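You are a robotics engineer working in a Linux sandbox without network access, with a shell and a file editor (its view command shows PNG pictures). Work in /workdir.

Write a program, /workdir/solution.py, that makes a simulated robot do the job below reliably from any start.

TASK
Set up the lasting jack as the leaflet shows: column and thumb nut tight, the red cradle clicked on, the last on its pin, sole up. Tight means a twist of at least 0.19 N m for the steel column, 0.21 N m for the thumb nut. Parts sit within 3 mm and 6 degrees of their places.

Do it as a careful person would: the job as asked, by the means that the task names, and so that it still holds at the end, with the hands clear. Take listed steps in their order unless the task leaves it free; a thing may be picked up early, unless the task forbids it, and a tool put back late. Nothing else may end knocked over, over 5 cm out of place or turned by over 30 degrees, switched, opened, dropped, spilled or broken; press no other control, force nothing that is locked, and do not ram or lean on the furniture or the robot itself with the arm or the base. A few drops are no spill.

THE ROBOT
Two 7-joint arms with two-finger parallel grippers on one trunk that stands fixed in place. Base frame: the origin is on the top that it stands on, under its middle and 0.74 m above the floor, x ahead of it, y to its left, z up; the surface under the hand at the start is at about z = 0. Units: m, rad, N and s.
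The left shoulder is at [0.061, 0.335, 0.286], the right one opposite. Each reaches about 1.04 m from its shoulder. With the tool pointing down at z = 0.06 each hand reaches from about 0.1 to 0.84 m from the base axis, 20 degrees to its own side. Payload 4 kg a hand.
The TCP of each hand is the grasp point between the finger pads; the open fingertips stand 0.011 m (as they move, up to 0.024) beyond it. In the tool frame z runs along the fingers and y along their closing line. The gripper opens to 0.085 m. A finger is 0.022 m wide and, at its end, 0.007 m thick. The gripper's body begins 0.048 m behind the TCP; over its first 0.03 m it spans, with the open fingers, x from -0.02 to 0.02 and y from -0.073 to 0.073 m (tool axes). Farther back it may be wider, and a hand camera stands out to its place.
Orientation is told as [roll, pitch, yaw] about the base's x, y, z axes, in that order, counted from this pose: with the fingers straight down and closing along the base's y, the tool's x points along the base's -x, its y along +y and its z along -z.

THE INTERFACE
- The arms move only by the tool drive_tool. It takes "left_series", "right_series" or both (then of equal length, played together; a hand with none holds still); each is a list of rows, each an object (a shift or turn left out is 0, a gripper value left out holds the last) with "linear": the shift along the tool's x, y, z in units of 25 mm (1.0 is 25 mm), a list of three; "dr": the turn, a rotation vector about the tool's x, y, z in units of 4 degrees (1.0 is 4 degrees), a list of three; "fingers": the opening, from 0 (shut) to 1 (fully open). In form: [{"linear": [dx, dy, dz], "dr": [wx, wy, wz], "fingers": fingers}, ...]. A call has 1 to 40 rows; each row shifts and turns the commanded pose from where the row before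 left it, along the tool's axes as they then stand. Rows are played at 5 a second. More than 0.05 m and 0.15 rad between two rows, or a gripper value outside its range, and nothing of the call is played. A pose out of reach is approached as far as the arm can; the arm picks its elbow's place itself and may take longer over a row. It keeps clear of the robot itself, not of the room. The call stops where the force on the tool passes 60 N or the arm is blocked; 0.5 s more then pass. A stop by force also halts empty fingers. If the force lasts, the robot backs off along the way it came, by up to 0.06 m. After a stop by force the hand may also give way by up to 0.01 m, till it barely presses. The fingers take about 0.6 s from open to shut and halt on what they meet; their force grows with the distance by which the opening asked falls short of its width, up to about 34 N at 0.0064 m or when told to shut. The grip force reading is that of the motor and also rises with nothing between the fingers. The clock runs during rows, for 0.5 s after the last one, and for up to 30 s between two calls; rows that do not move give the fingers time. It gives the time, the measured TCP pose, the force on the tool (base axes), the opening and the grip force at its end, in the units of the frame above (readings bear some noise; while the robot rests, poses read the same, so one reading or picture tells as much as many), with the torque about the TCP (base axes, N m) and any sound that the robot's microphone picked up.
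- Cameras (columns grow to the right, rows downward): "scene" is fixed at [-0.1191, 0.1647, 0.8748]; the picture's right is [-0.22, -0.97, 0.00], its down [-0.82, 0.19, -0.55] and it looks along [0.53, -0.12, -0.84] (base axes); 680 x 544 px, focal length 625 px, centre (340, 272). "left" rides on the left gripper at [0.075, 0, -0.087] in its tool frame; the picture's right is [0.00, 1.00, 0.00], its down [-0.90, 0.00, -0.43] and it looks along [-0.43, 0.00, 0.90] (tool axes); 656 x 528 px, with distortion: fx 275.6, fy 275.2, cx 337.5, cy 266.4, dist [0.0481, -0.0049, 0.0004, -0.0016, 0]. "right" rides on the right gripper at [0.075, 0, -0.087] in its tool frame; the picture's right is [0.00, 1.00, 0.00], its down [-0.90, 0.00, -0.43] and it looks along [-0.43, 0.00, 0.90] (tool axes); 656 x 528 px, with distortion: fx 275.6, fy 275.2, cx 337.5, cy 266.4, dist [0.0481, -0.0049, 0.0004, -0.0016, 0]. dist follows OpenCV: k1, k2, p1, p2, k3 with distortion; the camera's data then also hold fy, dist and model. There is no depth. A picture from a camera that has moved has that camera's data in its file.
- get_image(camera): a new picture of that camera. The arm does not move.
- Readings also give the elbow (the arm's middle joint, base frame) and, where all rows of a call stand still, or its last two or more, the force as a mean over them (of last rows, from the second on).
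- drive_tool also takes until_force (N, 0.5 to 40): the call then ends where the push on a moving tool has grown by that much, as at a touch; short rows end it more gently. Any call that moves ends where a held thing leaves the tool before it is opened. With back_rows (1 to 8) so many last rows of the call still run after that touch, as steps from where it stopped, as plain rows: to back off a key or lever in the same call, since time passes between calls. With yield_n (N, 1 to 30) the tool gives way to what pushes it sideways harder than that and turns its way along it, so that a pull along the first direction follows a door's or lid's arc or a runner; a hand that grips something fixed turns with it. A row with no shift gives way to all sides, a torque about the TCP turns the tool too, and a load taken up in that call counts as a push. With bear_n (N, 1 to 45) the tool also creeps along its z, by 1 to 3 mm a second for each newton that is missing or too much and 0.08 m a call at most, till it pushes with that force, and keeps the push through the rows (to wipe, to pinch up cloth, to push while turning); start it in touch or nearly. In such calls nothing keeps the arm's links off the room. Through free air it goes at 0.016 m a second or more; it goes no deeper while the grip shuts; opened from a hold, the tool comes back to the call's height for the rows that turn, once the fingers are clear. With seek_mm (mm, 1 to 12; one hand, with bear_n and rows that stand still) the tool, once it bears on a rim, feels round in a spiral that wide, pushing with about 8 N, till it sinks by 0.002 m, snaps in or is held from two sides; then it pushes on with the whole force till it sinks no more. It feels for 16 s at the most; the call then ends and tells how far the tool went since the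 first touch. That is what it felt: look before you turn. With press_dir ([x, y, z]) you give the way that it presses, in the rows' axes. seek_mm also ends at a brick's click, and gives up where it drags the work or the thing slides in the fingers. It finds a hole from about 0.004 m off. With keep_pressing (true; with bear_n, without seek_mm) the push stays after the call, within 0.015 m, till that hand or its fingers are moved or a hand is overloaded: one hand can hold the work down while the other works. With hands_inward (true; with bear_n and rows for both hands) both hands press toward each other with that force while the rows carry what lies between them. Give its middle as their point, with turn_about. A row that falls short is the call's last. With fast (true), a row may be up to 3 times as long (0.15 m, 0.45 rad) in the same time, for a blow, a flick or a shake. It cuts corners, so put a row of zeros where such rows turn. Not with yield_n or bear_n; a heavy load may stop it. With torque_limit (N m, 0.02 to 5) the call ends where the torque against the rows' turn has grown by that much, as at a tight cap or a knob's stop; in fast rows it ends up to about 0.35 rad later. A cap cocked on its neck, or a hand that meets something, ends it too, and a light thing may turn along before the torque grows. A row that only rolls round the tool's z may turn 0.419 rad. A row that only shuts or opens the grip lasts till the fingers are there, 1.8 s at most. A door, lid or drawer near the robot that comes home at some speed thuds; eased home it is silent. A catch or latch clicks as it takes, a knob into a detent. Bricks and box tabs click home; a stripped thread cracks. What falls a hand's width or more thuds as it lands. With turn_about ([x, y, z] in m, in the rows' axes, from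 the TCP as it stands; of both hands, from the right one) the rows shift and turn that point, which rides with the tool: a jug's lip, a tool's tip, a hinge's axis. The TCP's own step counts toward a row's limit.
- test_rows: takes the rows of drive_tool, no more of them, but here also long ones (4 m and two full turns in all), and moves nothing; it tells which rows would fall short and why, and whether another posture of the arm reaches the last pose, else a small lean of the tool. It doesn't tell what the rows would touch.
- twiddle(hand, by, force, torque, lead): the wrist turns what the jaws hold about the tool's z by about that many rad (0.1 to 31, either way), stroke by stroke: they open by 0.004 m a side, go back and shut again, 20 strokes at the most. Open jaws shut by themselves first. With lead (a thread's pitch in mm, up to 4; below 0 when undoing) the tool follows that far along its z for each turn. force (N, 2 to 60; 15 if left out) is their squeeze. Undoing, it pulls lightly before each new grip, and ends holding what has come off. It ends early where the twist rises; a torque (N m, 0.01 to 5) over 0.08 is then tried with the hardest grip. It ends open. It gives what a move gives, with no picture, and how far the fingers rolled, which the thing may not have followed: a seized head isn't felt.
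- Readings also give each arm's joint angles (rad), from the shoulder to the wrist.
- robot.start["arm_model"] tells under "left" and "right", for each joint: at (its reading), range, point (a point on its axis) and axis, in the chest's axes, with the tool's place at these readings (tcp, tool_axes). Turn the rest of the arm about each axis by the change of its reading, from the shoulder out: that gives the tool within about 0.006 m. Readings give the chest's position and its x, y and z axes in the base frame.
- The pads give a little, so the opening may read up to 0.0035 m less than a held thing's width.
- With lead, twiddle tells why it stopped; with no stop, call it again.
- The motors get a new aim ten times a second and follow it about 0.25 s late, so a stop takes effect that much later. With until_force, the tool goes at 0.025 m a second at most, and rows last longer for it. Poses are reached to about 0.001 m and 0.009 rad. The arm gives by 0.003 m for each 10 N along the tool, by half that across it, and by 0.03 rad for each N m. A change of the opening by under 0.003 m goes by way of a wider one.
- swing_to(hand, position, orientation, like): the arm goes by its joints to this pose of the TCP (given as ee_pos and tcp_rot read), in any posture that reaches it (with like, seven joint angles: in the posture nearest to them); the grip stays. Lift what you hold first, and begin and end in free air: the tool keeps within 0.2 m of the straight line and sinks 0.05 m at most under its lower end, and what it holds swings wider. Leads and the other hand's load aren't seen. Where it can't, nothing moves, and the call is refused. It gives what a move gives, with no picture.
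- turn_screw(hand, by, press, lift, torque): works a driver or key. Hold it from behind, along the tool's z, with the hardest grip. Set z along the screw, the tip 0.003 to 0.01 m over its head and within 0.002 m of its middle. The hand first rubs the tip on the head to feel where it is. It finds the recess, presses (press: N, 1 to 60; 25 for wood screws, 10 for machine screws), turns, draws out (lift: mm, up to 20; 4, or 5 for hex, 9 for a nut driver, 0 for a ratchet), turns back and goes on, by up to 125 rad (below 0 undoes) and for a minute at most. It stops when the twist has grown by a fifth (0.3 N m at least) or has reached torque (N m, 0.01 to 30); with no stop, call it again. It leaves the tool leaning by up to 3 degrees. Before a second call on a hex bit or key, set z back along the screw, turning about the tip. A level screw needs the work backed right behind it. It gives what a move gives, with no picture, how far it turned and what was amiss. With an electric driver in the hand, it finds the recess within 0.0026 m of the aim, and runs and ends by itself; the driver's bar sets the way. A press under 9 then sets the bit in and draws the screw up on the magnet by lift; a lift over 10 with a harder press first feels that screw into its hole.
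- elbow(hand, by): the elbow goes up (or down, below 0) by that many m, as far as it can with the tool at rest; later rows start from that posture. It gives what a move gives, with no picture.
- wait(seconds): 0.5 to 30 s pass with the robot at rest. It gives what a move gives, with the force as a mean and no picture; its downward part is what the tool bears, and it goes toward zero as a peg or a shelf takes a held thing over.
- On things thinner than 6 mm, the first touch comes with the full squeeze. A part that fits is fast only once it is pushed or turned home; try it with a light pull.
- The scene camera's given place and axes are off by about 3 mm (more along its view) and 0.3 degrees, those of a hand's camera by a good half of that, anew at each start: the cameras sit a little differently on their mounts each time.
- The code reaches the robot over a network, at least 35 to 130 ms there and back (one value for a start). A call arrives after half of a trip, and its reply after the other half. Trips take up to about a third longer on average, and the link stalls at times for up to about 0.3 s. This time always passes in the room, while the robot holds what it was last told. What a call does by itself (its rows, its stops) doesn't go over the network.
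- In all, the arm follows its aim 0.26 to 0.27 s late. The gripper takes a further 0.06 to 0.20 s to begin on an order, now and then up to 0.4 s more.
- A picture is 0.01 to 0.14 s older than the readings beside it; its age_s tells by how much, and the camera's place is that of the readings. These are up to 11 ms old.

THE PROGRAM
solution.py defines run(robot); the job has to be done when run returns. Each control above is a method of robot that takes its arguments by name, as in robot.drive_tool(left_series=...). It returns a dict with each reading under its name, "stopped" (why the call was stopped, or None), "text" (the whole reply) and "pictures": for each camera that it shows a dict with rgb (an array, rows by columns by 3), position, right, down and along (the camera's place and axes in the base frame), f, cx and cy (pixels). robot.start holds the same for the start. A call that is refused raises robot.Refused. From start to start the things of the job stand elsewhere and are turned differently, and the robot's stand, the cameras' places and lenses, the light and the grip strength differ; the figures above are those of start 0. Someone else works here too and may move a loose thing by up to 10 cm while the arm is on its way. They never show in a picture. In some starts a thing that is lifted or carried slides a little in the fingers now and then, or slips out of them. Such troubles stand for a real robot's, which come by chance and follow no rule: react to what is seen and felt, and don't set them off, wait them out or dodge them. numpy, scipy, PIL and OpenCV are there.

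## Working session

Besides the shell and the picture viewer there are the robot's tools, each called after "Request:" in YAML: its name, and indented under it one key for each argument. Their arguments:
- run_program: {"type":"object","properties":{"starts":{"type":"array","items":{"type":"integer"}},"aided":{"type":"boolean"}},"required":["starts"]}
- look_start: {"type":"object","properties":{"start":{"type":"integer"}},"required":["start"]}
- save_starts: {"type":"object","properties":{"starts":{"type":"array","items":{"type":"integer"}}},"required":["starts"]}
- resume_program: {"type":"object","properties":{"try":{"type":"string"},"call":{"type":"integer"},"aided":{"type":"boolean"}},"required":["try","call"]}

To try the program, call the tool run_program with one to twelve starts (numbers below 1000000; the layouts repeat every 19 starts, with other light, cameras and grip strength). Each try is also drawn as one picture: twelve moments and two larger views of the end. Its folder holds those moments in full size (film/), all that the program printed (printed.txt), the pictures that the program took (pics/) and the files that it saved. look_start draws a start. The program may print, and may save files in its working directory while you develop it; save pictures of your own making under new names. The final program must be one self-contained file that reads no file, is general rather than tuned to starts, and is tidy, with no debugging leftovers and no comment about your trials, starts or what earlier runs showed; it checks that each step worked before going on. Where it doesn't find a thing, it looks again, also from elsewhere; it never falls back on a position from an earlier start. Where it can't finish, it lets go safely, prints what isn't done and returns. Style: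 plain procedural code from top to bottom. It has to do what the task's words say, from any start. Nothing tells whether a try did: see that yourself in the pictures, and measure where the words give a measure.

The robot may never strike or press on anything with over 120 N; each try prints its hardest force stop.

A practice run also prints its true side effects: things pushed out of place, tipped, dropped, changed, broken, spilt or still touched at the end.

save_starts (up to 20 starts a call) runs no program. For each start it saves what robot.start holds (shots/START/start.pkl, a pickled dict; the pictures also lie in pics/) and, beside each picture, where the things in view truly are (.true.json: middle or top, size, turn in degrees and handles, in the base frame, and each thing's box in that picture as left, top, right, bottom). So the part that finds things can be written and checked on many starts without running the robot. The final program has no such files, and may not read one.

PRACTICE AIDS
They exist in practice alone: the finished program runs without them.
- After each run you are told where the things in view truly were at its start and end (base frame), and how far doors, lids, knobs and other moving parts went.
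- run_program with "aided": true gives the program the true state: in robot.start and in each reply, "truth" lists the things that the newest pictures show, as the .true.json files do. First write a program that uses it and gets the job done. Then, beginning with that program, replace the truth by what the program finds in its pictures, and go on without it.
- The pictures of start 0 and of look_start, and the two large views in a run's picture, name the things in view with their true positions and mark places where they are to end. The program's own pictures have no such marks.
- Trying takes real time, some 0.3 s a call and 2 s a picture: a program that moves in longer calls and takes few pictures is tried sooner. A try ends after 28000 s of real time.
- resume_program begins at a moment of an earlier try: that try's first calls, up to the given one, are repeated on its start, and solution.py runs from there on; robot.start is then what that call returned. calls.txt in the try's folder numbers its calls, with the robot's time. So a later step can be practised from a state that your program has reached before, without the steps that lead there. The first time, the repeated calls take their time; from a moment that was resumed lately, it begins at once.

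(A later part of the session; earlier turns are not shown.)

```bash
cd /workdir; cat src/b_arm.py
```

```text
# ---------------------------------------------------------------- kinematics

PARKED = np.array([0, -0.3, 0, 1.3, 0, 1.1, 0])  # the posture in which an idle arm is out of the way


def learn_arms(start):
    chest = np.array(start["chest position"])
    for hand in HANDS:
        given = start["arm_model"][hand]
        arm = ARM[hand] = dict(at=np.array(given["at"]), range=np.array(given["range"]),
                               points=np.array(given["point"]) + chest, axes=unit(np.array(given["axis"])),
                               tool=pose(given["tcp"] + chest, squared_up(np.transpose(given["tool_axes"]))))
        T, points, axes = forward(hand, np.zeros(7))
        arm.update(signs=np.sign(axes.sum(1)), shoulder=points[1], upright=T[:3, :3],
                   lengths=np.diff([points[1, 2], points[3, 2], points[5, 2], T[2, 3]]))


def forward(hand, q):
    """The tool's pose at these joint angles, and each joint's point and axis."""
    arm = ARM[hand]
    R, shift = np.eye(3), np.zeros(3)
    points, axes = np.zeros((7, 3)), np.zeros((7, 3))
    for i in range(7):
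        points[i], axes[i] = R @ arm["points"][i] + shift, R @ arm["axes"][i]
        R = R @ cv2.Rodrigues(arm["axes"][i] * (q[i] - arm["at"][i]))[0]
        shift = points[i] - R @ arm["points"][i]
    return pose(shift, R) @ arm["tool"], points, axes


def follow(hand, q, goal):
    """The posture that the arm takes when it is driven from q to a pose close by."""
    for _ in range(3):
        T, points, axes = forward(hand, q)
        error = np.r_[goal[:3, 3] - T[:3, 3], cv2.Rodrigues(goal[:3, :3] @ T[:3, :3].T)[0].ravel()]
        J = np.r_[np.cross(axes, T[:3, 3] - points).T, axes.T]
        q = q + J.T @ np.linalg.solve(J @ J.T + 1e-5 * np.eye(6), error)
    return q


def within_range(hand, q, spare=0.06):
    low, high = ARM[hand]["range"].T
    return bool(np.all(q > low + spare) and np.all(q < high - spare) and q[3] > 0.3)


def zyz(R, sign):
    return [np.arctan2(sign * R[1, 2], sign * R[0, 2]), sign * np.arccos(np.clip(R[2, 2], -1, 1)),
            np.arctan2(sign * R[2, 1], -sign * R[2, 0])]


def postures(hand, goal, swivels=(0.0, 0.3, -0.3, 0.65, -0.65)):
    """Yields elbow-up postures that reach the pose, the most natural first."""
    arm = ARM[hand]
    upper, fore, reach = arm["lengths"]
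    wrist = goal[:3, 3] - reach * goal[:3, 2] - arm["shoulder"]
    span = np.linalg.norm(wrist)
    if not 0.25 < span < upper + fore - 0.008:
        return
    way = wrist / span
    along = (upper ** 2 - fore ** 2 + span ** 2) / (2 * span)
    top = unit(UP - way * way[2]) * np.sqrt(upper ** 2 - along ** 2)
    for swivel in swivels:
        elbow = along * way + top * np.cos(swivel) + np.cross(way, top) * np.sin(swivel) * SIDE[hand]
        z, f = elbow / upper, (wrist - elbow) / fore
        y = unit(np.cross(z, f))
        shoulder = min((zyz(np.column_stack([np.cross(y, z), y, z]), s) for s in (1, -1)), key=lambda a: abs(a[2]))
        rest = np.array([np.cross(y, f), y, f]) @ goal[:3, :3] @ arm["upright"].T
        q = np.r_[shoulder, np.arccos(z @ f), zyz(rest, 1)] * arm["signs"]
        if within_range(hand, q):
            q = follow(hand, q, goal)
            if within_range(hand, q):
                yield q


# ---------------------------------------------------------------- clearance

def fingertip(width):
    """How far the fingertips stand beyond the TCP at this opening."""
    return 0.024 - 0.057 + np.sqrt(0.057 ** 2 - (width / 2 - 0.005) ** 2)


@lru_cache
def hand_boxes(width):
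    """The hand as boxes in the tool frame: pose, half sizes and padding of each."""
    y, z = width / 2, fingertip(width)
    bars = [((y + 0.004, z), (y + 0.004, z - 0.012), 0.011, 0.004, 0.0),
            ((y + 0.0075, z - 0.010), (y + 0.0075, z - 0.042), 0.011, 0.0075, 0.0),
            ((y + 0.004, z - 0.047), (y + 0.032, z - 0.047), 0.018, 0.007, 0.001),
            ((y + 0.026, z - 0.048), (0.062, -0.078), 0.018, 0.007, 0.002),
            ((y + 0.010, z - 0.046), (0.016, -0.084), 0.018, 0.005, 0.001)]
    boxes = []
    for a, b, half_x, thick, padding in bars:
        for side in (1, -1):
            a3, b3 = np.array([0, side * a[0], a[1]]), np.array([0, side * b[0], b[1]])
            along = unit(b3 - a3)
            boxes.append((pointing((a3 + b3) / 2, along, np.array([0, along[2], -along[1]])),
                          (half_x, thick, np.linalg.norm(b3 - a3) / 2), padding))
    return boxes + [(pose(centre), half, padding) for centre, half, padding in [
        ((0, 0, -0.075), (0.019, 0.030, 0.026), 0.001), ((0, 0, -0.088), (0.018, 0.066, 0.012), 0.003),
        ((0.021, 0, -0.099), (0.077, 0.018, 0.019), 0.004), ((0.050, 0, -0.150), (0.033, 0.047, 0.014), 0.004),
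        ((0, 0, -0.205), (0, 0, 0.090), 0.046)]]


def part_boxes(name, grasp):
    return [(inverse(grasp) @ T, half, 0.0) for T, half in MODEL[name]["boxes"]]


def pack(boxes):
    return tuple(np.array(column, float) for column in zip(*boxes))


def beads(a, b, radius, step=0.03):
    """A rod as a row of balls (x, y, z, radius)."""
    line = np.linspace(a, b, int(np.linalg.norm(np.subtract(a, b)) / step) + 2)
    return np.c_[line, np.full(len(line), radius)]


def as_balls(points, radius=0.0):
    return np.c_[points, np.full(len(points), radius)]


def stand_balls():
    """The pole with its bracket and the feet of the arms."""
    rods = [beads((0, 0, 0), (0, 0, 0.035), 0.048, 0.01), beads((0, 0, 0.09), (-0.16, 0, 0.72), 0.02, 0.02),
            beads((-0.16, 0, 0.72), (-0.16, 0, 0.85), 0.022), beads((-0.17, 0, 0.88), (-0.11, 0, 0.88), 0.075)]
    rods += [beads((-0.105, y, 0.088), (0.06, y, 0.088), 0.014, 0.01) for y in (-0.017, 0, 0.017)]
    for hand in HANDS:
        x, y, z = ARM[hand]["shoulder"]
        rods += [beads((x, y, 0), (x, y, 0.17), 0.05, 0.02), beads((x, y, 0.2), (x, y, z), 0.062),
                 beads((x - 0.022, y, 0), (x - 0.022, y, 0.1), 0.042, 0.02)]
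    return np.vstack(rods)


def limb_balls(points):
    elbow = points[3]
    return np.vstack([beads(0.6 * points[1] + 0.4 * elbow, elbow, 0.06), beads(elbow, points[5], 0.055)])


def hand_balls(T, width):
    balls = []
    for box, half, padding in hand_boxes(width):
        grid = np.meshgrid(*[np.linspace(-h, h, int(np.ceil(h / 0.006)) + 1) for h in half])
        balls.append(as_balls(apply(T @ box, np.reshape(grid, (3, -1)).T), padding))
    return np.vstack(balls)


def arm_balls(hand, q, width):
    """A whole arm with its hand, as an obstacle."""
    T, points, _ = forward(hand, q)
    return np.vstack([limb_balls(points), beads(points[1], points[3], 0.06), hand_balls(T, width)])


def obstacles(hand, without=(), other_arm=None):
    """Everything that this hand must keep clear of, as balls; the other arm as it stands or as given."""
    other = OTHER[hand]
    balls = [stand_balls(), arm_balls(other, joints(other), opening(other)) if other_arm is None else other_arm]
    for name, T in WHERE.items():
        if name not in without:
            balls.append(as_balls(apply(T, MODEL[name]["cloud"]), 0.012 if name == "leaflet" else 0.0005))
    if other in HELD and HELD[other]["name"] not in without:
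        balls.append(as_balls(apply(held_pose(other), MODEL[HELD[other]["name"]]["cloud"])))
    return np.vstack(balls)


def box_gap(T, packed, balls):
    """The least distance between boxes that ride on the pose T and the balls."""
    frames, halves, paddings = packed
    local = apply(inverse(T), balls[:, :3])
    extent = np.einsum("bij,bj->bi", np.abs(frames[:, :3, :3]), halves) + paddings[:, None]
    low, high = (frames[:, :3, 3] - extent).min(0), (frames[:, :3, 3] + extent).max(0)
    near = (np.maximum(low - local, local - high).max(1) - balls[:, 3]) < 0.04
    if not near.any():
        return 0.04
    beyond = np.abs((local[near] - frames[:, None, :3, 3]) @ frames[:, :3, :3]) - halves[:, None]
    distance = np.linalg.norm(np.maximum(beyond, 0), axis=2) + np.minimum(beyond.max(2), 0)
    return min(0.04, (distance - paddings[:, None] - balls[near, 3]).min())


def hand_gap(T, packed, balls):
    """The same, with the bench and the wall counted in."""
    frames, halves, paddings = packed
    world = T @ frames
    least = box_gap(T, packed, balls)
    for plane in ROOM["planes"]:
        height = world[:, :3, 3] @ plane[:3] + plane[3]
        least = min(least, (height - (np.abs(plane[:3] @ world[:, :3, :3]) * halves).sum(1) - paddings).min())
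    return least


def arm_gap(hand, q, packed, balls):
    """The least distance from the hand or its arm to anything else."""
    T, points, _ = forward(hand, q)
    least = hand_gap(T, packed, np.vstack([balls, beads(points[1], 0.3 * points[1] + 0.7 * points[3], 0.055)]))
    for a, b, radius in ((0.6 * points[1] + 0.4 * points[3], points[3], 0.06), (points[3], points[5], 0.055)):
        share = np.clip((balls[:, :3] - a) @ (b - a) / ((b - a) @ (b - a)), 0, 1)
        distance = np.linalg.norm(balls[:, :3] - a - share[:, None] * (b - a), axis=1) - balls[:, 3]
        ends = ROOM["planes"] @ np.c_[np.r_[a, 1], np.r_[b, 1]]
        least = min(least, distance.min() - radius, ends.min() - radius)
    return least


def carried_boxes(hand):
    load = part_boxes(HELD[hand]["name"], HELD[hand]["grasp"]) if hand in HELD else []
    return pack(hand_boxes(opening(hand)) + load)


def between(A, B, step, turn_step):
    """Evenly spaced poses after A, up to and with B."""
    turn = turn_between(A, B)
    n = int(max(1, np.ceil(gap(A, B) / step), np.ceil(np.linalg.norm(turn) / turn_step)))
    return [pose(A[:3, 3] + (B[:3, 3] - A[:3, 3]) * s, (A @ pose(turn=turn * s))[:3, :3])
            for s in np.arange(1, n + 1) / n]


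def drivable(hand, q, goals, packed, balls, margin):
    """The posture after straight moves through the goals, or None if they can't be made."""
    for goal in goals:
        for T in between(forward(hand, q)[0], goal, 0.02, 0.2):
            q = follow(hand, q, T)
            if not within_range(hand, q, 0.03) or gap(forward(hand, q)[0], T) > 0.002:
                return None
            if arm_gap(hand, q, packed, balls) < margin:
                return None
    return q


def route(hand, start, goal, packed, balls):
    """Postures that lead from start to goal with room to spare, or None."""
    ends = [(forward(hand, q)[0], arm_gap(hand, q, packed, balls) - 0.002) for q in (start, goal)]

    def roomy(q):
        T = forward(hand, q)[0]
        return arm_gap(hand, q, packed, balls) >= min([0.022] + [room + 0.15 * gap(T, end) for end, room in ends])

    def free(*stops):
        for a, b in zip(stops, stops[1:]):
            n = int(np.abs(b - a) @ (0.5, 0.6, 0.4, 0.5, 0.25, 0.3, 0.12) / 0.025) + 2
            if not all(roomy(a + (b - a) * i / n) for i in sorted(range(1, n), key=lambda i: i % 4)):
                return False
        return True

    def over(q, height):
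        T = forward(hand, q)[0]
        for _ in range(int(max(0, height - T[2, 3]) / 0.02)):
            T = raised(T, 0.02)
            higher = follow(hand, q, T)
            if not within_range(hand, higher):
                break
            q = higher
        return q

    if free(start, goal):
        return [goal]
    for height in (0.13, 0.2, 0.28, 0.38):
        a, b = over(start, height), over(goal, height)
        if free(a, b) and free(start, a) and free(b, goal):
            return [a, b, goal]
    a, b = (high if free(low, high) else low for low, high in ((start, over(start, 0.25)), (goal, over(goal, 0.25))))
    for attempt in range(60):
        via = (a + b + PARKED * (attempt % 2)) / (2 + attempt % 2)
        via += RANDOM.normal(size=7) * (0.5, 0.3, 0.2, 0.3, 0.3, 0.3, 1.0) * min(1, attempt / 10)
        if within_range(hand, via) and roomy(via) and free(a, via, b):
            return [a, via, b, goal]
    return None


# ---------------------------------------------------------------- moving

def call(control, **arguments):
    try:
        reply = getattr(LINK["robot"], control)(**arguments)
    except LINK["robot"].Refused as refusal:
        raise Trouble(f"{control} was refused: {refusal}") from refusal
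    READ.update(reply)
    return reply


def tool(hand):
    return pose(READ[hand + "_ee_pos"], Rotation.from_euler("xyz", READ[hand + "_tcp_rot"]).as_matrix()) @ DOWN


def joints(hand):
    return np.array(READ[hand + "_joint angles"])


def opening(hand):
    return float(np.clip(READ[hand + "_grip_width"], 0, OPEN))


def held_pose(hand):
    return tool(hand) @ inverse(HELD[hand]["grasp"])


def rows_between(A, B, step=0.03, turn_step=0.13):
    rows = []
    for T in between(A, B, step, turn_step):
        rows.append({"linear": (apply(inverse(A), T[:3, 3]) / 0.025).tolist(),
                     "dr": (turn_between(A, T) / np.radians(4)).tolist()})
        A = T
    return rows


def drive(hand, rows, **options):
    return call("drive_tool", **{hand + "_series": rows}, **options)


def glide(hand, goal, step=0.02, **options):
    """A straight move; tells why it stopped short, if it did."""
    return drive(hand, rows_between(tool(hand), goal, max(step, gap(tool(hand), goal) / 36)) + [{}] * 3,
                 **options)["stopped"]


def settle(hand, goal, tolerance=0.0004):
    """Brings the tool to the pose as exactly as the arm allows."""
    for _ in range(5):
        stopped = glide(hand, goal)
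        check_hold(hand)
        error = apply(inverse(goal), tool(hand)[:3, 3]) * (1, 1, 0.4)
        if stopped or np.linalg.norm(error) < tolerance and np.linalg.norm(turn_between(tool(hand), goal)) < 0.008:
            break
    if gap(tool(hand), goal) > 0.004:
        raise Trouble(f"the {hand} hand fell short of its aim")


def set_fingers(hand, width):
    drive(hand, [{"fingers": float(np.clip(width / OPEN, 0, 1))}, {}, {}])


def check_hold(hand):
    """Notices a part that has left the fingers."""
    if hand in HELD and opening(hand) < 0.55 * HELD[hand]["width"]:
        name, where = HELD[hand]["name"], held_pose(hand)
        del HELD[hand]
        MISSING[name] = where[:3, 3] * (1, 1, 0)
        raise Trouble(f"the {name} slipped out of the fingers")


def swing(hand, goal):
    """Goes to a posture along the straight line between the joint angles."""
    start = joints(hand)
    hops = int(np.ceil((np.abs(goal - start) / (0.8, 0.6, 0.8, 0.7, 1.0, 0.9, 2.6)).max()))
    for hop in range(1, hops + 1):
        q = start + (goal - start) * hop / hops
        T = forward(hand, q)[0]
        reply = call("swing_to", hand=hand, position=T[:3, 3].tolist(), like=q.tolist(),
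                     orientation=Rotation.from_matrix((T @ DOWN)[:3, :3]).as_euler("xyz").tolist())
        check_hold(hand)
        if reply["stopped"]:
            raise Trouble(f"the {hand} arm was stopped on its way: {reply['stopped']}")


def travel(hand, goal):
    """Takes the arm to a posture, round whatever is in between."""
    stops = route(hand, joints(hand), goal, carried_boxes(hand), obstacles(hand))
    if stops is None:
        raise Trouble(f"there is no free way for the {hand} arm")
    for q in stops:
        if np.abs(q - joints(hand)).max() > 0.04:
            swing(hand, q)


def park(hand):
    if np.abs(joints(hand) - PARKED).max() > 0.15:
        travel(hand, PARKED)
```

```bash
cd /workdir; cat src/c_see.py
```

```text
# ---------------------------------------------------------------- pictures

CAMERA_AT = np.array([0.075, 0.0, -0.087])
CAMERA_AXES = pose(turn=(0, -np.arctan2(0.4305, 0.9026), 0)) @ spin(np.pi / 2)


def take_picture(camera):
    """A picture with its camera's data, with the parts of it that the robot hides marked."""
    if camera in HANDS:
        drive(camera, [{}] * 2)
    given = call("get_image", camera=camera)["pictures"][camera]
    axes = squared_up(np.column_stack([given["right"], given["down"], given["along"]]))
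    place = pose(given["position"], axes)
    if camera in HANDS:
        place[:3, 3] = tool(camera)[:3, 3] + axes @ CAMERA_AXES[:3, :3].T @ CAMERA_AT
    rgb = cv2.GaussianBlur(given["rgb"].astype(np.float32), (0, 0), 0.7) + 4
    picture = dict(camera=camera, place=place, rgb=rgb, maps={}, bend=np.array(given.get("dist", np.zeros(5))),
                   focal=np.array([given["f"], given.get("fy", given["f"])]),
                   middle=np.array([given["cx"], given["cy"]]))

    red, green, blue = cv2.split(np.log(rgb[::4, ::4]))
    woody = (np.abs(red - green - 0.3) < 0.16) & (np.abs(green - blue - 0.36) < 0.2) & (green > 3.7)
    if woody.mean() > 0.15 or (camera, "wood") not in ROOM:
        ROOM[camera, "wood"] = np.median(rgb[::4, ::4][woody], 0) if woody.any() else np.array([125, 96, 70])
    picture["wood"] = ROOM[camera, "wood"]

    hidden = picture["hidden"] = np.zeros(rgb.shape[:2], np.uint8)
    balls = np.vstack([stand_balls()] + [limb_balls(forward(hand, joints(hand))[1]) for hand in HANDS])
    local = apply(inverse(place), balls[:, :3])
    for point, radius in zip(local, balls[:, 3]):
        if point[2] > 0.3 * np.linalg.norm(point):
            cover(picture, point + 1.08 * radius * GLOBE)
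    for hand in HANDS:
        for box, half, padding in hand_boxes(opening(hand)):
            cover(picture, apply(inverse(place) @ tool(hand) @ box, LATTICE * (np.array(half) + 0.7 * padding)))
    if "leaflet" in WHERE and not HELD:
        hide_leaflet(picture)
    return picture


LATTICE = np.reshape(np.meshgrid(*[np.linspace(-1, 1, 7)] * 3), (3, -1)).T
SQUARE = LATTICE[LATTICE[:, 2] == 0, :2]
GLOBE = unit(LATTICE[np.abs(LATTICE).max(1) == 1][::3])


def cover(picture, local):
    """Marks as hidden what lies within the outline of these points (in the camera's frame)."""
    local = local[(local[:, 2] > 0.4 * np.linalg.norm(local, axis=1)) & (local[:, 2] > 0.012)]
    if len(local) > 2:
        cv2.fillConvexPoly(picture["hidden"], cv2.convexHull(pixels(picture, local).round().astype(np.int32)), 1)


def camera_pose(picture):
    return picture["place"] @ MOUNT.get(picture["camera"], np.eye(4))


def pixels(picture, local):
    """Where points of the camera's frame appear."""
    depth = np.maximum(local[..., 2], 0.3 * np.linalg.norm(local, axis=-1))
    x, y = local[..., 0] / depth, local[..., 1] / depth
    k1, k2, p1, p2, k3 = picture["bend"]
    r2 = x * x + y * y
    grow = 1 + r2 * (k1 + r2 * (k2 + r2 * k3))
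    bent = [x * grow + 2 * p1 * x * y + p2 * (r2 + 2 * x * x), y * grow + p1 * (r2 + 2 * y * y) + 2 * p2 * x * y]
    return np.stack(bent, -1) * picture["focal"] + picture["middle"]


def seen_at(picture, pixel, height):
    """The point at this height that a pixel shows, or None."""
    flat = cv2.undistortPoints(np.reshape((pixel - picture["middle"]) / picture["focal"], (1, 1, 2)),
                               np.eye(3), picture["bend"]).ravel()
    C = camera_pose(picture)
    ray = C[:3, :3] @ np.r_[flat, 1]
    return C[:3, 3] + ray * (height - C[2, 3]) / ray[2] if ray[2] < -0.2 else None


def sample(image, at, outside=0.0):
    flat = np.reshape(at, (-1, at.shape[-2], 2)).astype(np.float32)
    if not flat.size:
        return np.zeros(at.shape[:-1] + image.shape[2:], np.float32)
    values = cv2.remap(image, flat, None, cv2.INTER_LINEAR, borderValue=outside)
    return values.reshape(at.shape[:-1] + image.shape[2:])


def shown(picture, at):
    return sample(picture["hidden"], at, outside=1) == 0


def ramp(value, low, high):
    return np.clip((value - low) / (high - low), 0, 1)


def colour_map(picture, colour):
    """How much each pixel looks like a material, judged against the bench's wood."""
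    if colour not in picture["maps"]:
        red, light, blue = cv2.split(np.log(picture["rgb"] / picture["wood"]).astype(np.float32))
        redder, yellower = red - light, light - blue
        colder = -redder - yellower
        picture["maps"][colour] = {
            "wood": lambda: ramp(np.abs(redder), 0.2, 0.1) * ramp(np.abs(yellower), 0.3, 0.15),
            "pine": lambda: ramp(light - cv2.blur(light, (15, 15)), -0.15, -0.4) * ramp(np.abs(redder), 0.3, 0.2),
            "green": lambda: ramp(redder, -0.15, -0.3) * ramp(yellower, -0.05, 0.2),
            "red": lambda: ramp(redder, 0.2, 0.5) * ramp(yellower, 0.3, 0.1),
            "brass": lambda: ramp(yellower - 0.8 * redder, 0.12, 0.35) * ramp(redder, -0.27, -0.17),
            "blue": lambda: ramp(colder, 0.65, 0.85),
            "steel": lambda: ramp(colder, 0.22, 0.42) * ramp(colder, 0.85, 0.7) * ramp(light, -0.8, -0.5),
            "black": lambda: ramp(light, -0.45, -0.85) * ramp(colder, 0.0, 0.25) * ramp(colder, 0.9, 0.75),
        }[colour]()
    return picture["maps"][colour]


# ---------------------------------------------------------------- matching a model to pictures

def unhidden(model, points, eye, front):
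    """Which points the model's own faces leave in sight of the eye."""
    corners = model["corners"][front]
    u_side, v_side, to_eye = corners[:, 1] - corners[:, 0], corners[:, 2] - corners[:, 0], eye - corners[:, 0]
    rays = points - eye
    det = rays @ np.cross(v_side, u_side).T + 1e-30
    lever = np.cross(to_eye, u_side)
    u, v = rays @ np.cross(v_side, to_eye).T / det, rays @ lever.T / det
    along = (v_side * lever).sum(1) / det
    limit = 1 - 0.0007 / np.linalg.norm(rays, axis=1)
    return ~((u >= 0) & (v >= 0) & (u + v <= 1) & (along > 0) & (along < limit[:, None])).any(1)


def outline(model, picture, placed):
    """The edge samples in sight when the model stands at `placed` in the camera's frame.

    Gives their numbers, pixels and normals in the picture, and which faces are turned to the camera.
    """
    eye = inverse(placed)[:3, 3]
    front = (model["normals"] * (eye - model["corners"][:, 0])).sum(1) > 0
    one, two = front[model["pair"].T]
    index = np.flatnonzero((one != two) | (one & model["crease"]))
    index = index[unhidden(model, model["edge"][index], eye, front)]
    at = pixels(picture, apply(placed, model["edge"][index]))
    along = unit(pixels(picture, apply(placed, model["edge"][index] + 1e-4 * model["tangent"][index])) - at)
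    return index, at, np.c_[-along[:, 1], along[:, 0]], front


def edge_offsets(picture, at, normals, reach):
    """How far along its normal each point is from the likeliest edge, and how clear that edge is."""
    steps = np.arange(-reach - 1, reach + 1.01, 0.5)
    profile = sample(picture["rgb"], at[:, None] + normals[:, None] * steps[:, None]) / picture["wood"][1]
    slope = np.linalg.norm(profile[:, 2:] - profile[:, :-2], axis=2)
    steps = steps[2:-2]
    peak = (slope[:, 1:-1] >= slope[:, :-2]) & (slope[:, 1:-1] >= slope[:, 2:])
    best = np.argmax(np.sqrt(slope[:, 1:-1]) * peak * np.exp(-(steps / reach) ** 2), 1)
    row = np.arange(len(at))
    before, top, after = slope[row, best], slope[row, best + 1], slope[row, best + 2]
    nudge = np.clip(0.5 * (before - after) / np.minimum(before - 2 * top + after, -1e-9), -0.5, 0.5)
    return steps[best] + 0.5 * nudge, ramp(top * peak[row, best], 0.03, 0.11)


def fit_edges(name, pictures, placed, spread, reaches):
    """The values x that lay the model's edges on those of the pictures.

    placed(x, picture) is the model's pose in the camera's frame; x is expected within `spread` of zero.
    """
    model, spread = MODEL[name], np.array(spread, float)
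    x = np.zeros(len(spread))
    for reach in reaches:
        slopes, misses, weights = [], [], []
        for picture in pictures:
            index, at, normals, _ = outline(model, picture, placed(x, picture))
            keep = shown(picture, at + 2 * normals) & shown(picture, at - 2 * normals)
            if keep.sum() < 5:
                continue
            points, at, normals = model["edge"][index[keep]], at[keep], normals[keep]
            offsets, clear = edge_offsets(picture, at, normals, reach)
            moved = [pixels(picture, apply(placed(x + step, picture), points)) for step in 1e-5 * np.eye(len(x))]
            slopes.append(((np.array(moved) - at) * normals).sum(2).T / 1e-5)
            misses.append(offsets)
            weights.append(clear * (0.2 if picture["camera"] == "scene" else 1))
        if not slopes:
            break
        J, miss, weight = np.vstack(slopes), np.concatenate(misses), np.concatenate(weights)
        step = np.zeros(len(x))
        for scale in (1.0, 0.5, 0.3, 0.3):
            w = weight / (1 + ((miss - J @ step) / (scale * reach)) ** 2) / reach
            step = np.linalg.solve(J.T * w @ J + np.diag(spread ** -2.0), J.T * w @ miss - x / spread ** 2)
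        x = x + step
    return x


ON_BENCH = (0.02, 0.02, 1e-5, 1e-5, 1e-5, 0.2)
LOOSE = (0.01, 0.01, 0.004, 0.08, 0.08, 0.1)


def refine(name, T, pictures, spread=ON_BENCH, reaches=(5, 3, 2, 1.5), axes=np.eye(3)):
    """The pose near T that fits the pictures best; `spread` is its freedom along and about the axes."""
    pivot = pose(apply(T, MODEL[name]["centre"]), axes)

    def moved(x):
        return pivot @ pose(x[:3], x[3:]) @ inverse(pivot) @ T

    fitted = moved(fit_edges(name, pictures, lambda x, p: inverse(camera_pose(p)) @ moved(x), spread, reaches))
    return fitted @ spin(-turn_between(T, fitted)[2]) if MODEL[name]["round"] else fitted


def probes(name, T, picture):
    """Pixels that should have the part's colour, pixels beside them that should not, and its edges."""
    model = MODEL[name]
    placed = inverse(camera_pose(picture)) @ T
    index, at, normals, front = outline(model, picture, placed)
    # Upright steel faces mirror the bench, so only those turned upward show the steel's colour.
    painted = front & ((model["normals"] @ T[2, :3] > 0.4) | (model["colour"] != "steel"))
    skin = model["skin"][painted[model["on_face"]]][:150]
    skin = skin[unhidden(model, skin, inverse(placed)[:3, 3], front)]
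    one, two = painted[model["pair"][index].T]
    beside = (at + normals * np.where(one, 2.5, -2.5)[:, None])[one != two]
    return pixels(picture, apply(placed, skin)), beside, at, normals


def colour_match(name, picture, inside, beside):
    """How well the colours agree with the probes; these may be stacked for many shifts."""
    image = colour_map(picture, MODEL[name]["colour"])
    means = []
    for at, doubt in ((inside, 0.0), (beside, 0.5)):
        free = shown(picture, at)
        means.append(((sample(image, at) * free).sum(-1) + 3 * doubt) / (free.sum(-1) + 3))
    return means[0] * (1 - means[1])


def agreement(name, T, pictures):
    """How well the pictures bear out this pose, from 0 to 1."""
    total, weight = 0.0, 1e-9
    for picture in pictures:
        inside, beside, at, normals = probes(name, T, picture)
        free = shown(picture, at)
        if free.sum() < max(10, 0.25 * len(at)):
            continue
        offsets, clear = edge_offsets(picture, at[free], normals[free], 2.5)
        edges = np.mean(clear * ramp(np.abs(offsets), 1.8, 0.7))
        colours = edges if name == "holder" else colour_match(name, picture, inside, beside)
        share = free.mean() ** 2 / gap(camera_pose(picture), T) ** 2
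        total, weight = total + share * np.sqrt(edges * colours), weight + share
    return total / weight


def best_views(point, pictures, count):
    """The pictures that show the place from nearest."""
    ring = point + 0.015 * GLOBE[::6]
    rated = [(shown(p, pixels(p, apply(inverse(camera_pose(p)), ring))).mean()
              / np.linalg.norm(camera_pose(p)[:3, 3] - point), i) for i, p in enumerate(pictures)]
    return [pictures[i] for worth, i in sorted(rated, reverse=True)[:count] if worth > 0.5]


def resting_poses(name):
    """The ways in which the part can lie on a flat top, the one it was set out in first."""
    model = MODEL[name]
    facets = ConvexHull(model["vertices"]).equations
    heights = -(facets[:, :3] @ model["centre"] + facets[:, 3])
    feet = model["centre"] + facets[:, :3] * heights[:, None]
    stable = (feet @ facets[:, :3].T + facets[:, 3]).max(1) < 2e-5
    poses, taken = [np.eye(4)], [-UP]
    for facet in facets[stable][np.argsort(heights[stable])]:
        n = facet[:3]
        if all(abs(n[2] - m[2]) > 0.1 if model["round"] else n @ m < 0.95 for m in taken):
            taken.append(n)
            axis = np.cross(n, -UP) if n[2] < 0.999 else np.array([1.0, 0, 0])
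            poses.append(pose((0, 0, -facet[3]), unit(axis) * np.arccos(np.clip(-n[2], -1, 1))))
    return poses


def on_bench(point, border=0.0):
    if "bench" not in ROOM:
        return True
    local = apply(inverse(WHERE["plate"]), point)[..., :2]
    return np.all((local > ROOM["bench"][0] + border) & (local < ROOM["bench"][1] - border), axis=-1)


def patches(name, pictures):
    """Patches that have the part's colour and about its size: the two clearest at each place."""
    model, found = MODEL[name], []
    for picture in pictures:
        mask = (colour_map(picture, model["colour"]) > 0.5) & (picture["hidden"] == 0)
        _, _, stats, middles = cv2.connectedComponentsWithStats(mask.astype(np.uint8))
        for (left, top, width, height, area), middle in zip(stats[1:], middles[1:]):
            point = seen_at(picture, middle, 0.015) if area > 8 else None
            if point is None or not on_bench(point, -0.03):
                continue
            scale = np.linalg.norm(point - camera_pose(picture)[:3, 3]) / picture["focal"][0]
            if 0.12 < np.sqrt(area) * scale / model["size"] < 1.5:
                whole = shown(picture, (left - 2, top - 2) + (SQUARE + 1) / 2 * (width + 3, height + 3)).mean()
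                found.append((whole ** 4 * np.sqrt(area), point, picture, middle))
    chosen = []
    for patch in sorted(found, key=lambda f: -f[0]):
        if sum(np.linalg.norm(patch[1] - other[1]) < 0.02 + 0.2 * model["size"] for other in chosen) < 2:
            chosen.append(patch)
    return [(picture, middle) for _, _, picture, middle in chosen]


def guesses(name, picture, middle, rests):
    """Rough poses in which the part would make this patch, with their worth."""
    model, found = MODEL[name], []
    for rest in rests:
        plain = model["round"] and abs(rest[2, 2]) > 0.99
        for yaw in [0] if plain else np.arange(0, np.pi / 2 if name == "holder" else 2 * np.pi, np.pi / 12):
            T = spin(yaw) @ rest
            up = model["normals"][model["on_face"]] @ T[2, :3] > (0.4 if model["colour"] == "steel" else -0.3)
            heart = apply(T, model["skin"][up].mean(0))
            point = seen_at(picture, middle, heart[2])
            T = pose(point - heart) @ T
            inside, beside, at, normals = probes(name, T, picture)
            shift = np.zeros(2)
            if name == "holder":
                worth = np.mean(edge_offsets(picture, at, normals, 2.5)[1] * shown(picture, at))
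            else:
                for share in (0.2, 0.05):
                    shifts = shift + SQUARE * share * np.ptp(at, axis=0).max()
                    worths = colour_match(name, picture, inside + shifts[:, None], beside + shifts[:, None])
                    worth, shift = worths.max(), shifts[worths.argmax()]
            moved = seen_at(picture, middle + shift, heart[2])
            if moved is not None:
                found.append((worth, pose(moved - point) @ T))
    return found


def find(name, pictures, rests=(np.eye(4),), spread=ON_BENCH):
    """Searches the pictures for a part; gives its likeliest pose and how well that agrees."""
    rough = []
    for picture, middle in patches(name, pictures):
        rough += sorted(guesses(name, picture, middle, rests), key=lambda g: -g[0])[:2 + 2 * len(rests)]
    rated = []
    for worth, T in rough:
        centre = apply(T, MODEL[name]["centre"])
        views = best_views(centre, pictures, 3)
        if worth > 0.15 and views and not taken(name, centre):
            if name != "holder":
                worth = np.mean([colour_match(name, p, *probes(name, T, p)[:2]) for p in views])
            rated.append((worth, T))
    best = (None, 0.0)
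    for _, T in sorted(rated, key=lambda r: -r[0])[:8 + 2 * len(rests)]:
        best = max(best, polished(name, T, pictures, spread), key=lambda b: b[1])
    if best[0] is not None and name in ("plate", "slide", "last"):
        middle = pose(apply(best[0], MODEL[name]["boxes"][0][0][:3, 3]))
        turned = middle @ spin(np.pi) @ inverse(middle) @ best[0]
        best = max(best, polished(name, turned, pictures, spread), key=lambda b: b[1])
    return best


def polished(name, T, pictures, spread):
    views = best_views(apply(T, MODEL[name]["centre"]), pictures, 4)
    T = refine(name, T, views[:3], spread, (7, 5, 3, 2))
    return T, agreement(name, T, views)


def taken(name, point):
    """Whether the robot's stand or another part is known to fill this place."""
    balls = [stand_balls()] + [[np.r_[apply(T, MODEL[other]["centre"]), 0.02]]
                               for other, T in WHERE.items() if other not in (name, "plate")]
    balls = np.vstack(balls)
    return np.any(np.linalg.norm(balls[:, :3] - point, axis=1) < balls[:, 3])


# ---------------------------------------------------------------- the bench

def hide_leaflet(picture):
    corners = MODEL["leaflet"]["cloud"] * (1.02, 1.04, 1.02)
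    cover(picture, apply(inverse(camera_pose(picture)) @ WHERE["leaflet"], corners))


def map_bench(pictures):
    """Finds the bench's edges, the leaflet on it and the wall behind that, from where wood is seen."""
    cell, plate = 0.005, WHERE["plate"]
    ticks = np.arange(-1, 1.001, cell)
    grid = apply(plate, np.stack(np.meshgrid(ticks, ticks, [0.0]), -1)[:, :, 0])
    wood = np.zeros(grid.shape[:2], np.float32)
    for picture in pictures:
        at = pixels(picture, apply(inverse(camera_pose(picture)), grid))
        wood = np.maximum(wood, sample(colour_map(picture, "wood"), at) * shown(picture, at))
    solid = cv2.morphologyEx((wood > 0.9).astype(np.uint8), cv2.MORPH_OPEN, np.ones((7, 7)))
    _, labels, stats, _ = cv2.connectedComponentsWithStats(solid)
    top = labels == 1 + np.argmax(stats[1:, 4])
    spans = [ticks[top.sum(axis) * cell > 0.2] for axis in (0, 1)]
    ROOM["bench"] = np.array([[span[0] for span in spans], [span[-1] for span in spans]])

    x, y = np.meshgrid(*[np.arange(-55, 56) * cell] * 2)
    best = (-np.inf, None)
    for yaw in np.radians(np.arange(-60, 61, 3)):
        across, deep = np.abs(x * np.cos(yaw) + y * np.sin(yaw)), y * np.cos(yaw) - x * np.sin(yaw)
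        foot = (across < 0.21) & (deep > -0.096) & (deep < -0.03)
        front = (across < 0.21) & (deep < -0.096) & (deep > -0.13)
        sides = (across > 0.21) & (across < 0.245) & (deep > -0.096) & (deep < -0.03)
        fit = cv2.filter2D(wood, -1, (front / front.sum() + sides / sides.sum()) / 2 - foot / foot.sum())
        row, column = np.unravel_index(fit.argmax(), fit.shape)
        if fit.max() > best[0]:
            best = (fit.max(), plate @ pose((ticks[column], ticks[row], 0), (0, 0, yaw)))
    if best[0] < 0.55:
        raise Trouble("the leaflet was not found")
    WHERE["leaflet"] = refine("leaflet", best[1], pictures, (0.01, 0.01, 1e-5, 1e-5, 1e-5, 0.04))
    for picture in pictures:
        hide_leaflet(picture)
    wall = -plate[:3, 1]
    ROOM["planes"] = np.array([np.r_[UP, 0], np.r_[wall, ROOM["bench"][1, 1] - wall @ plate[:3, 3]]])
```

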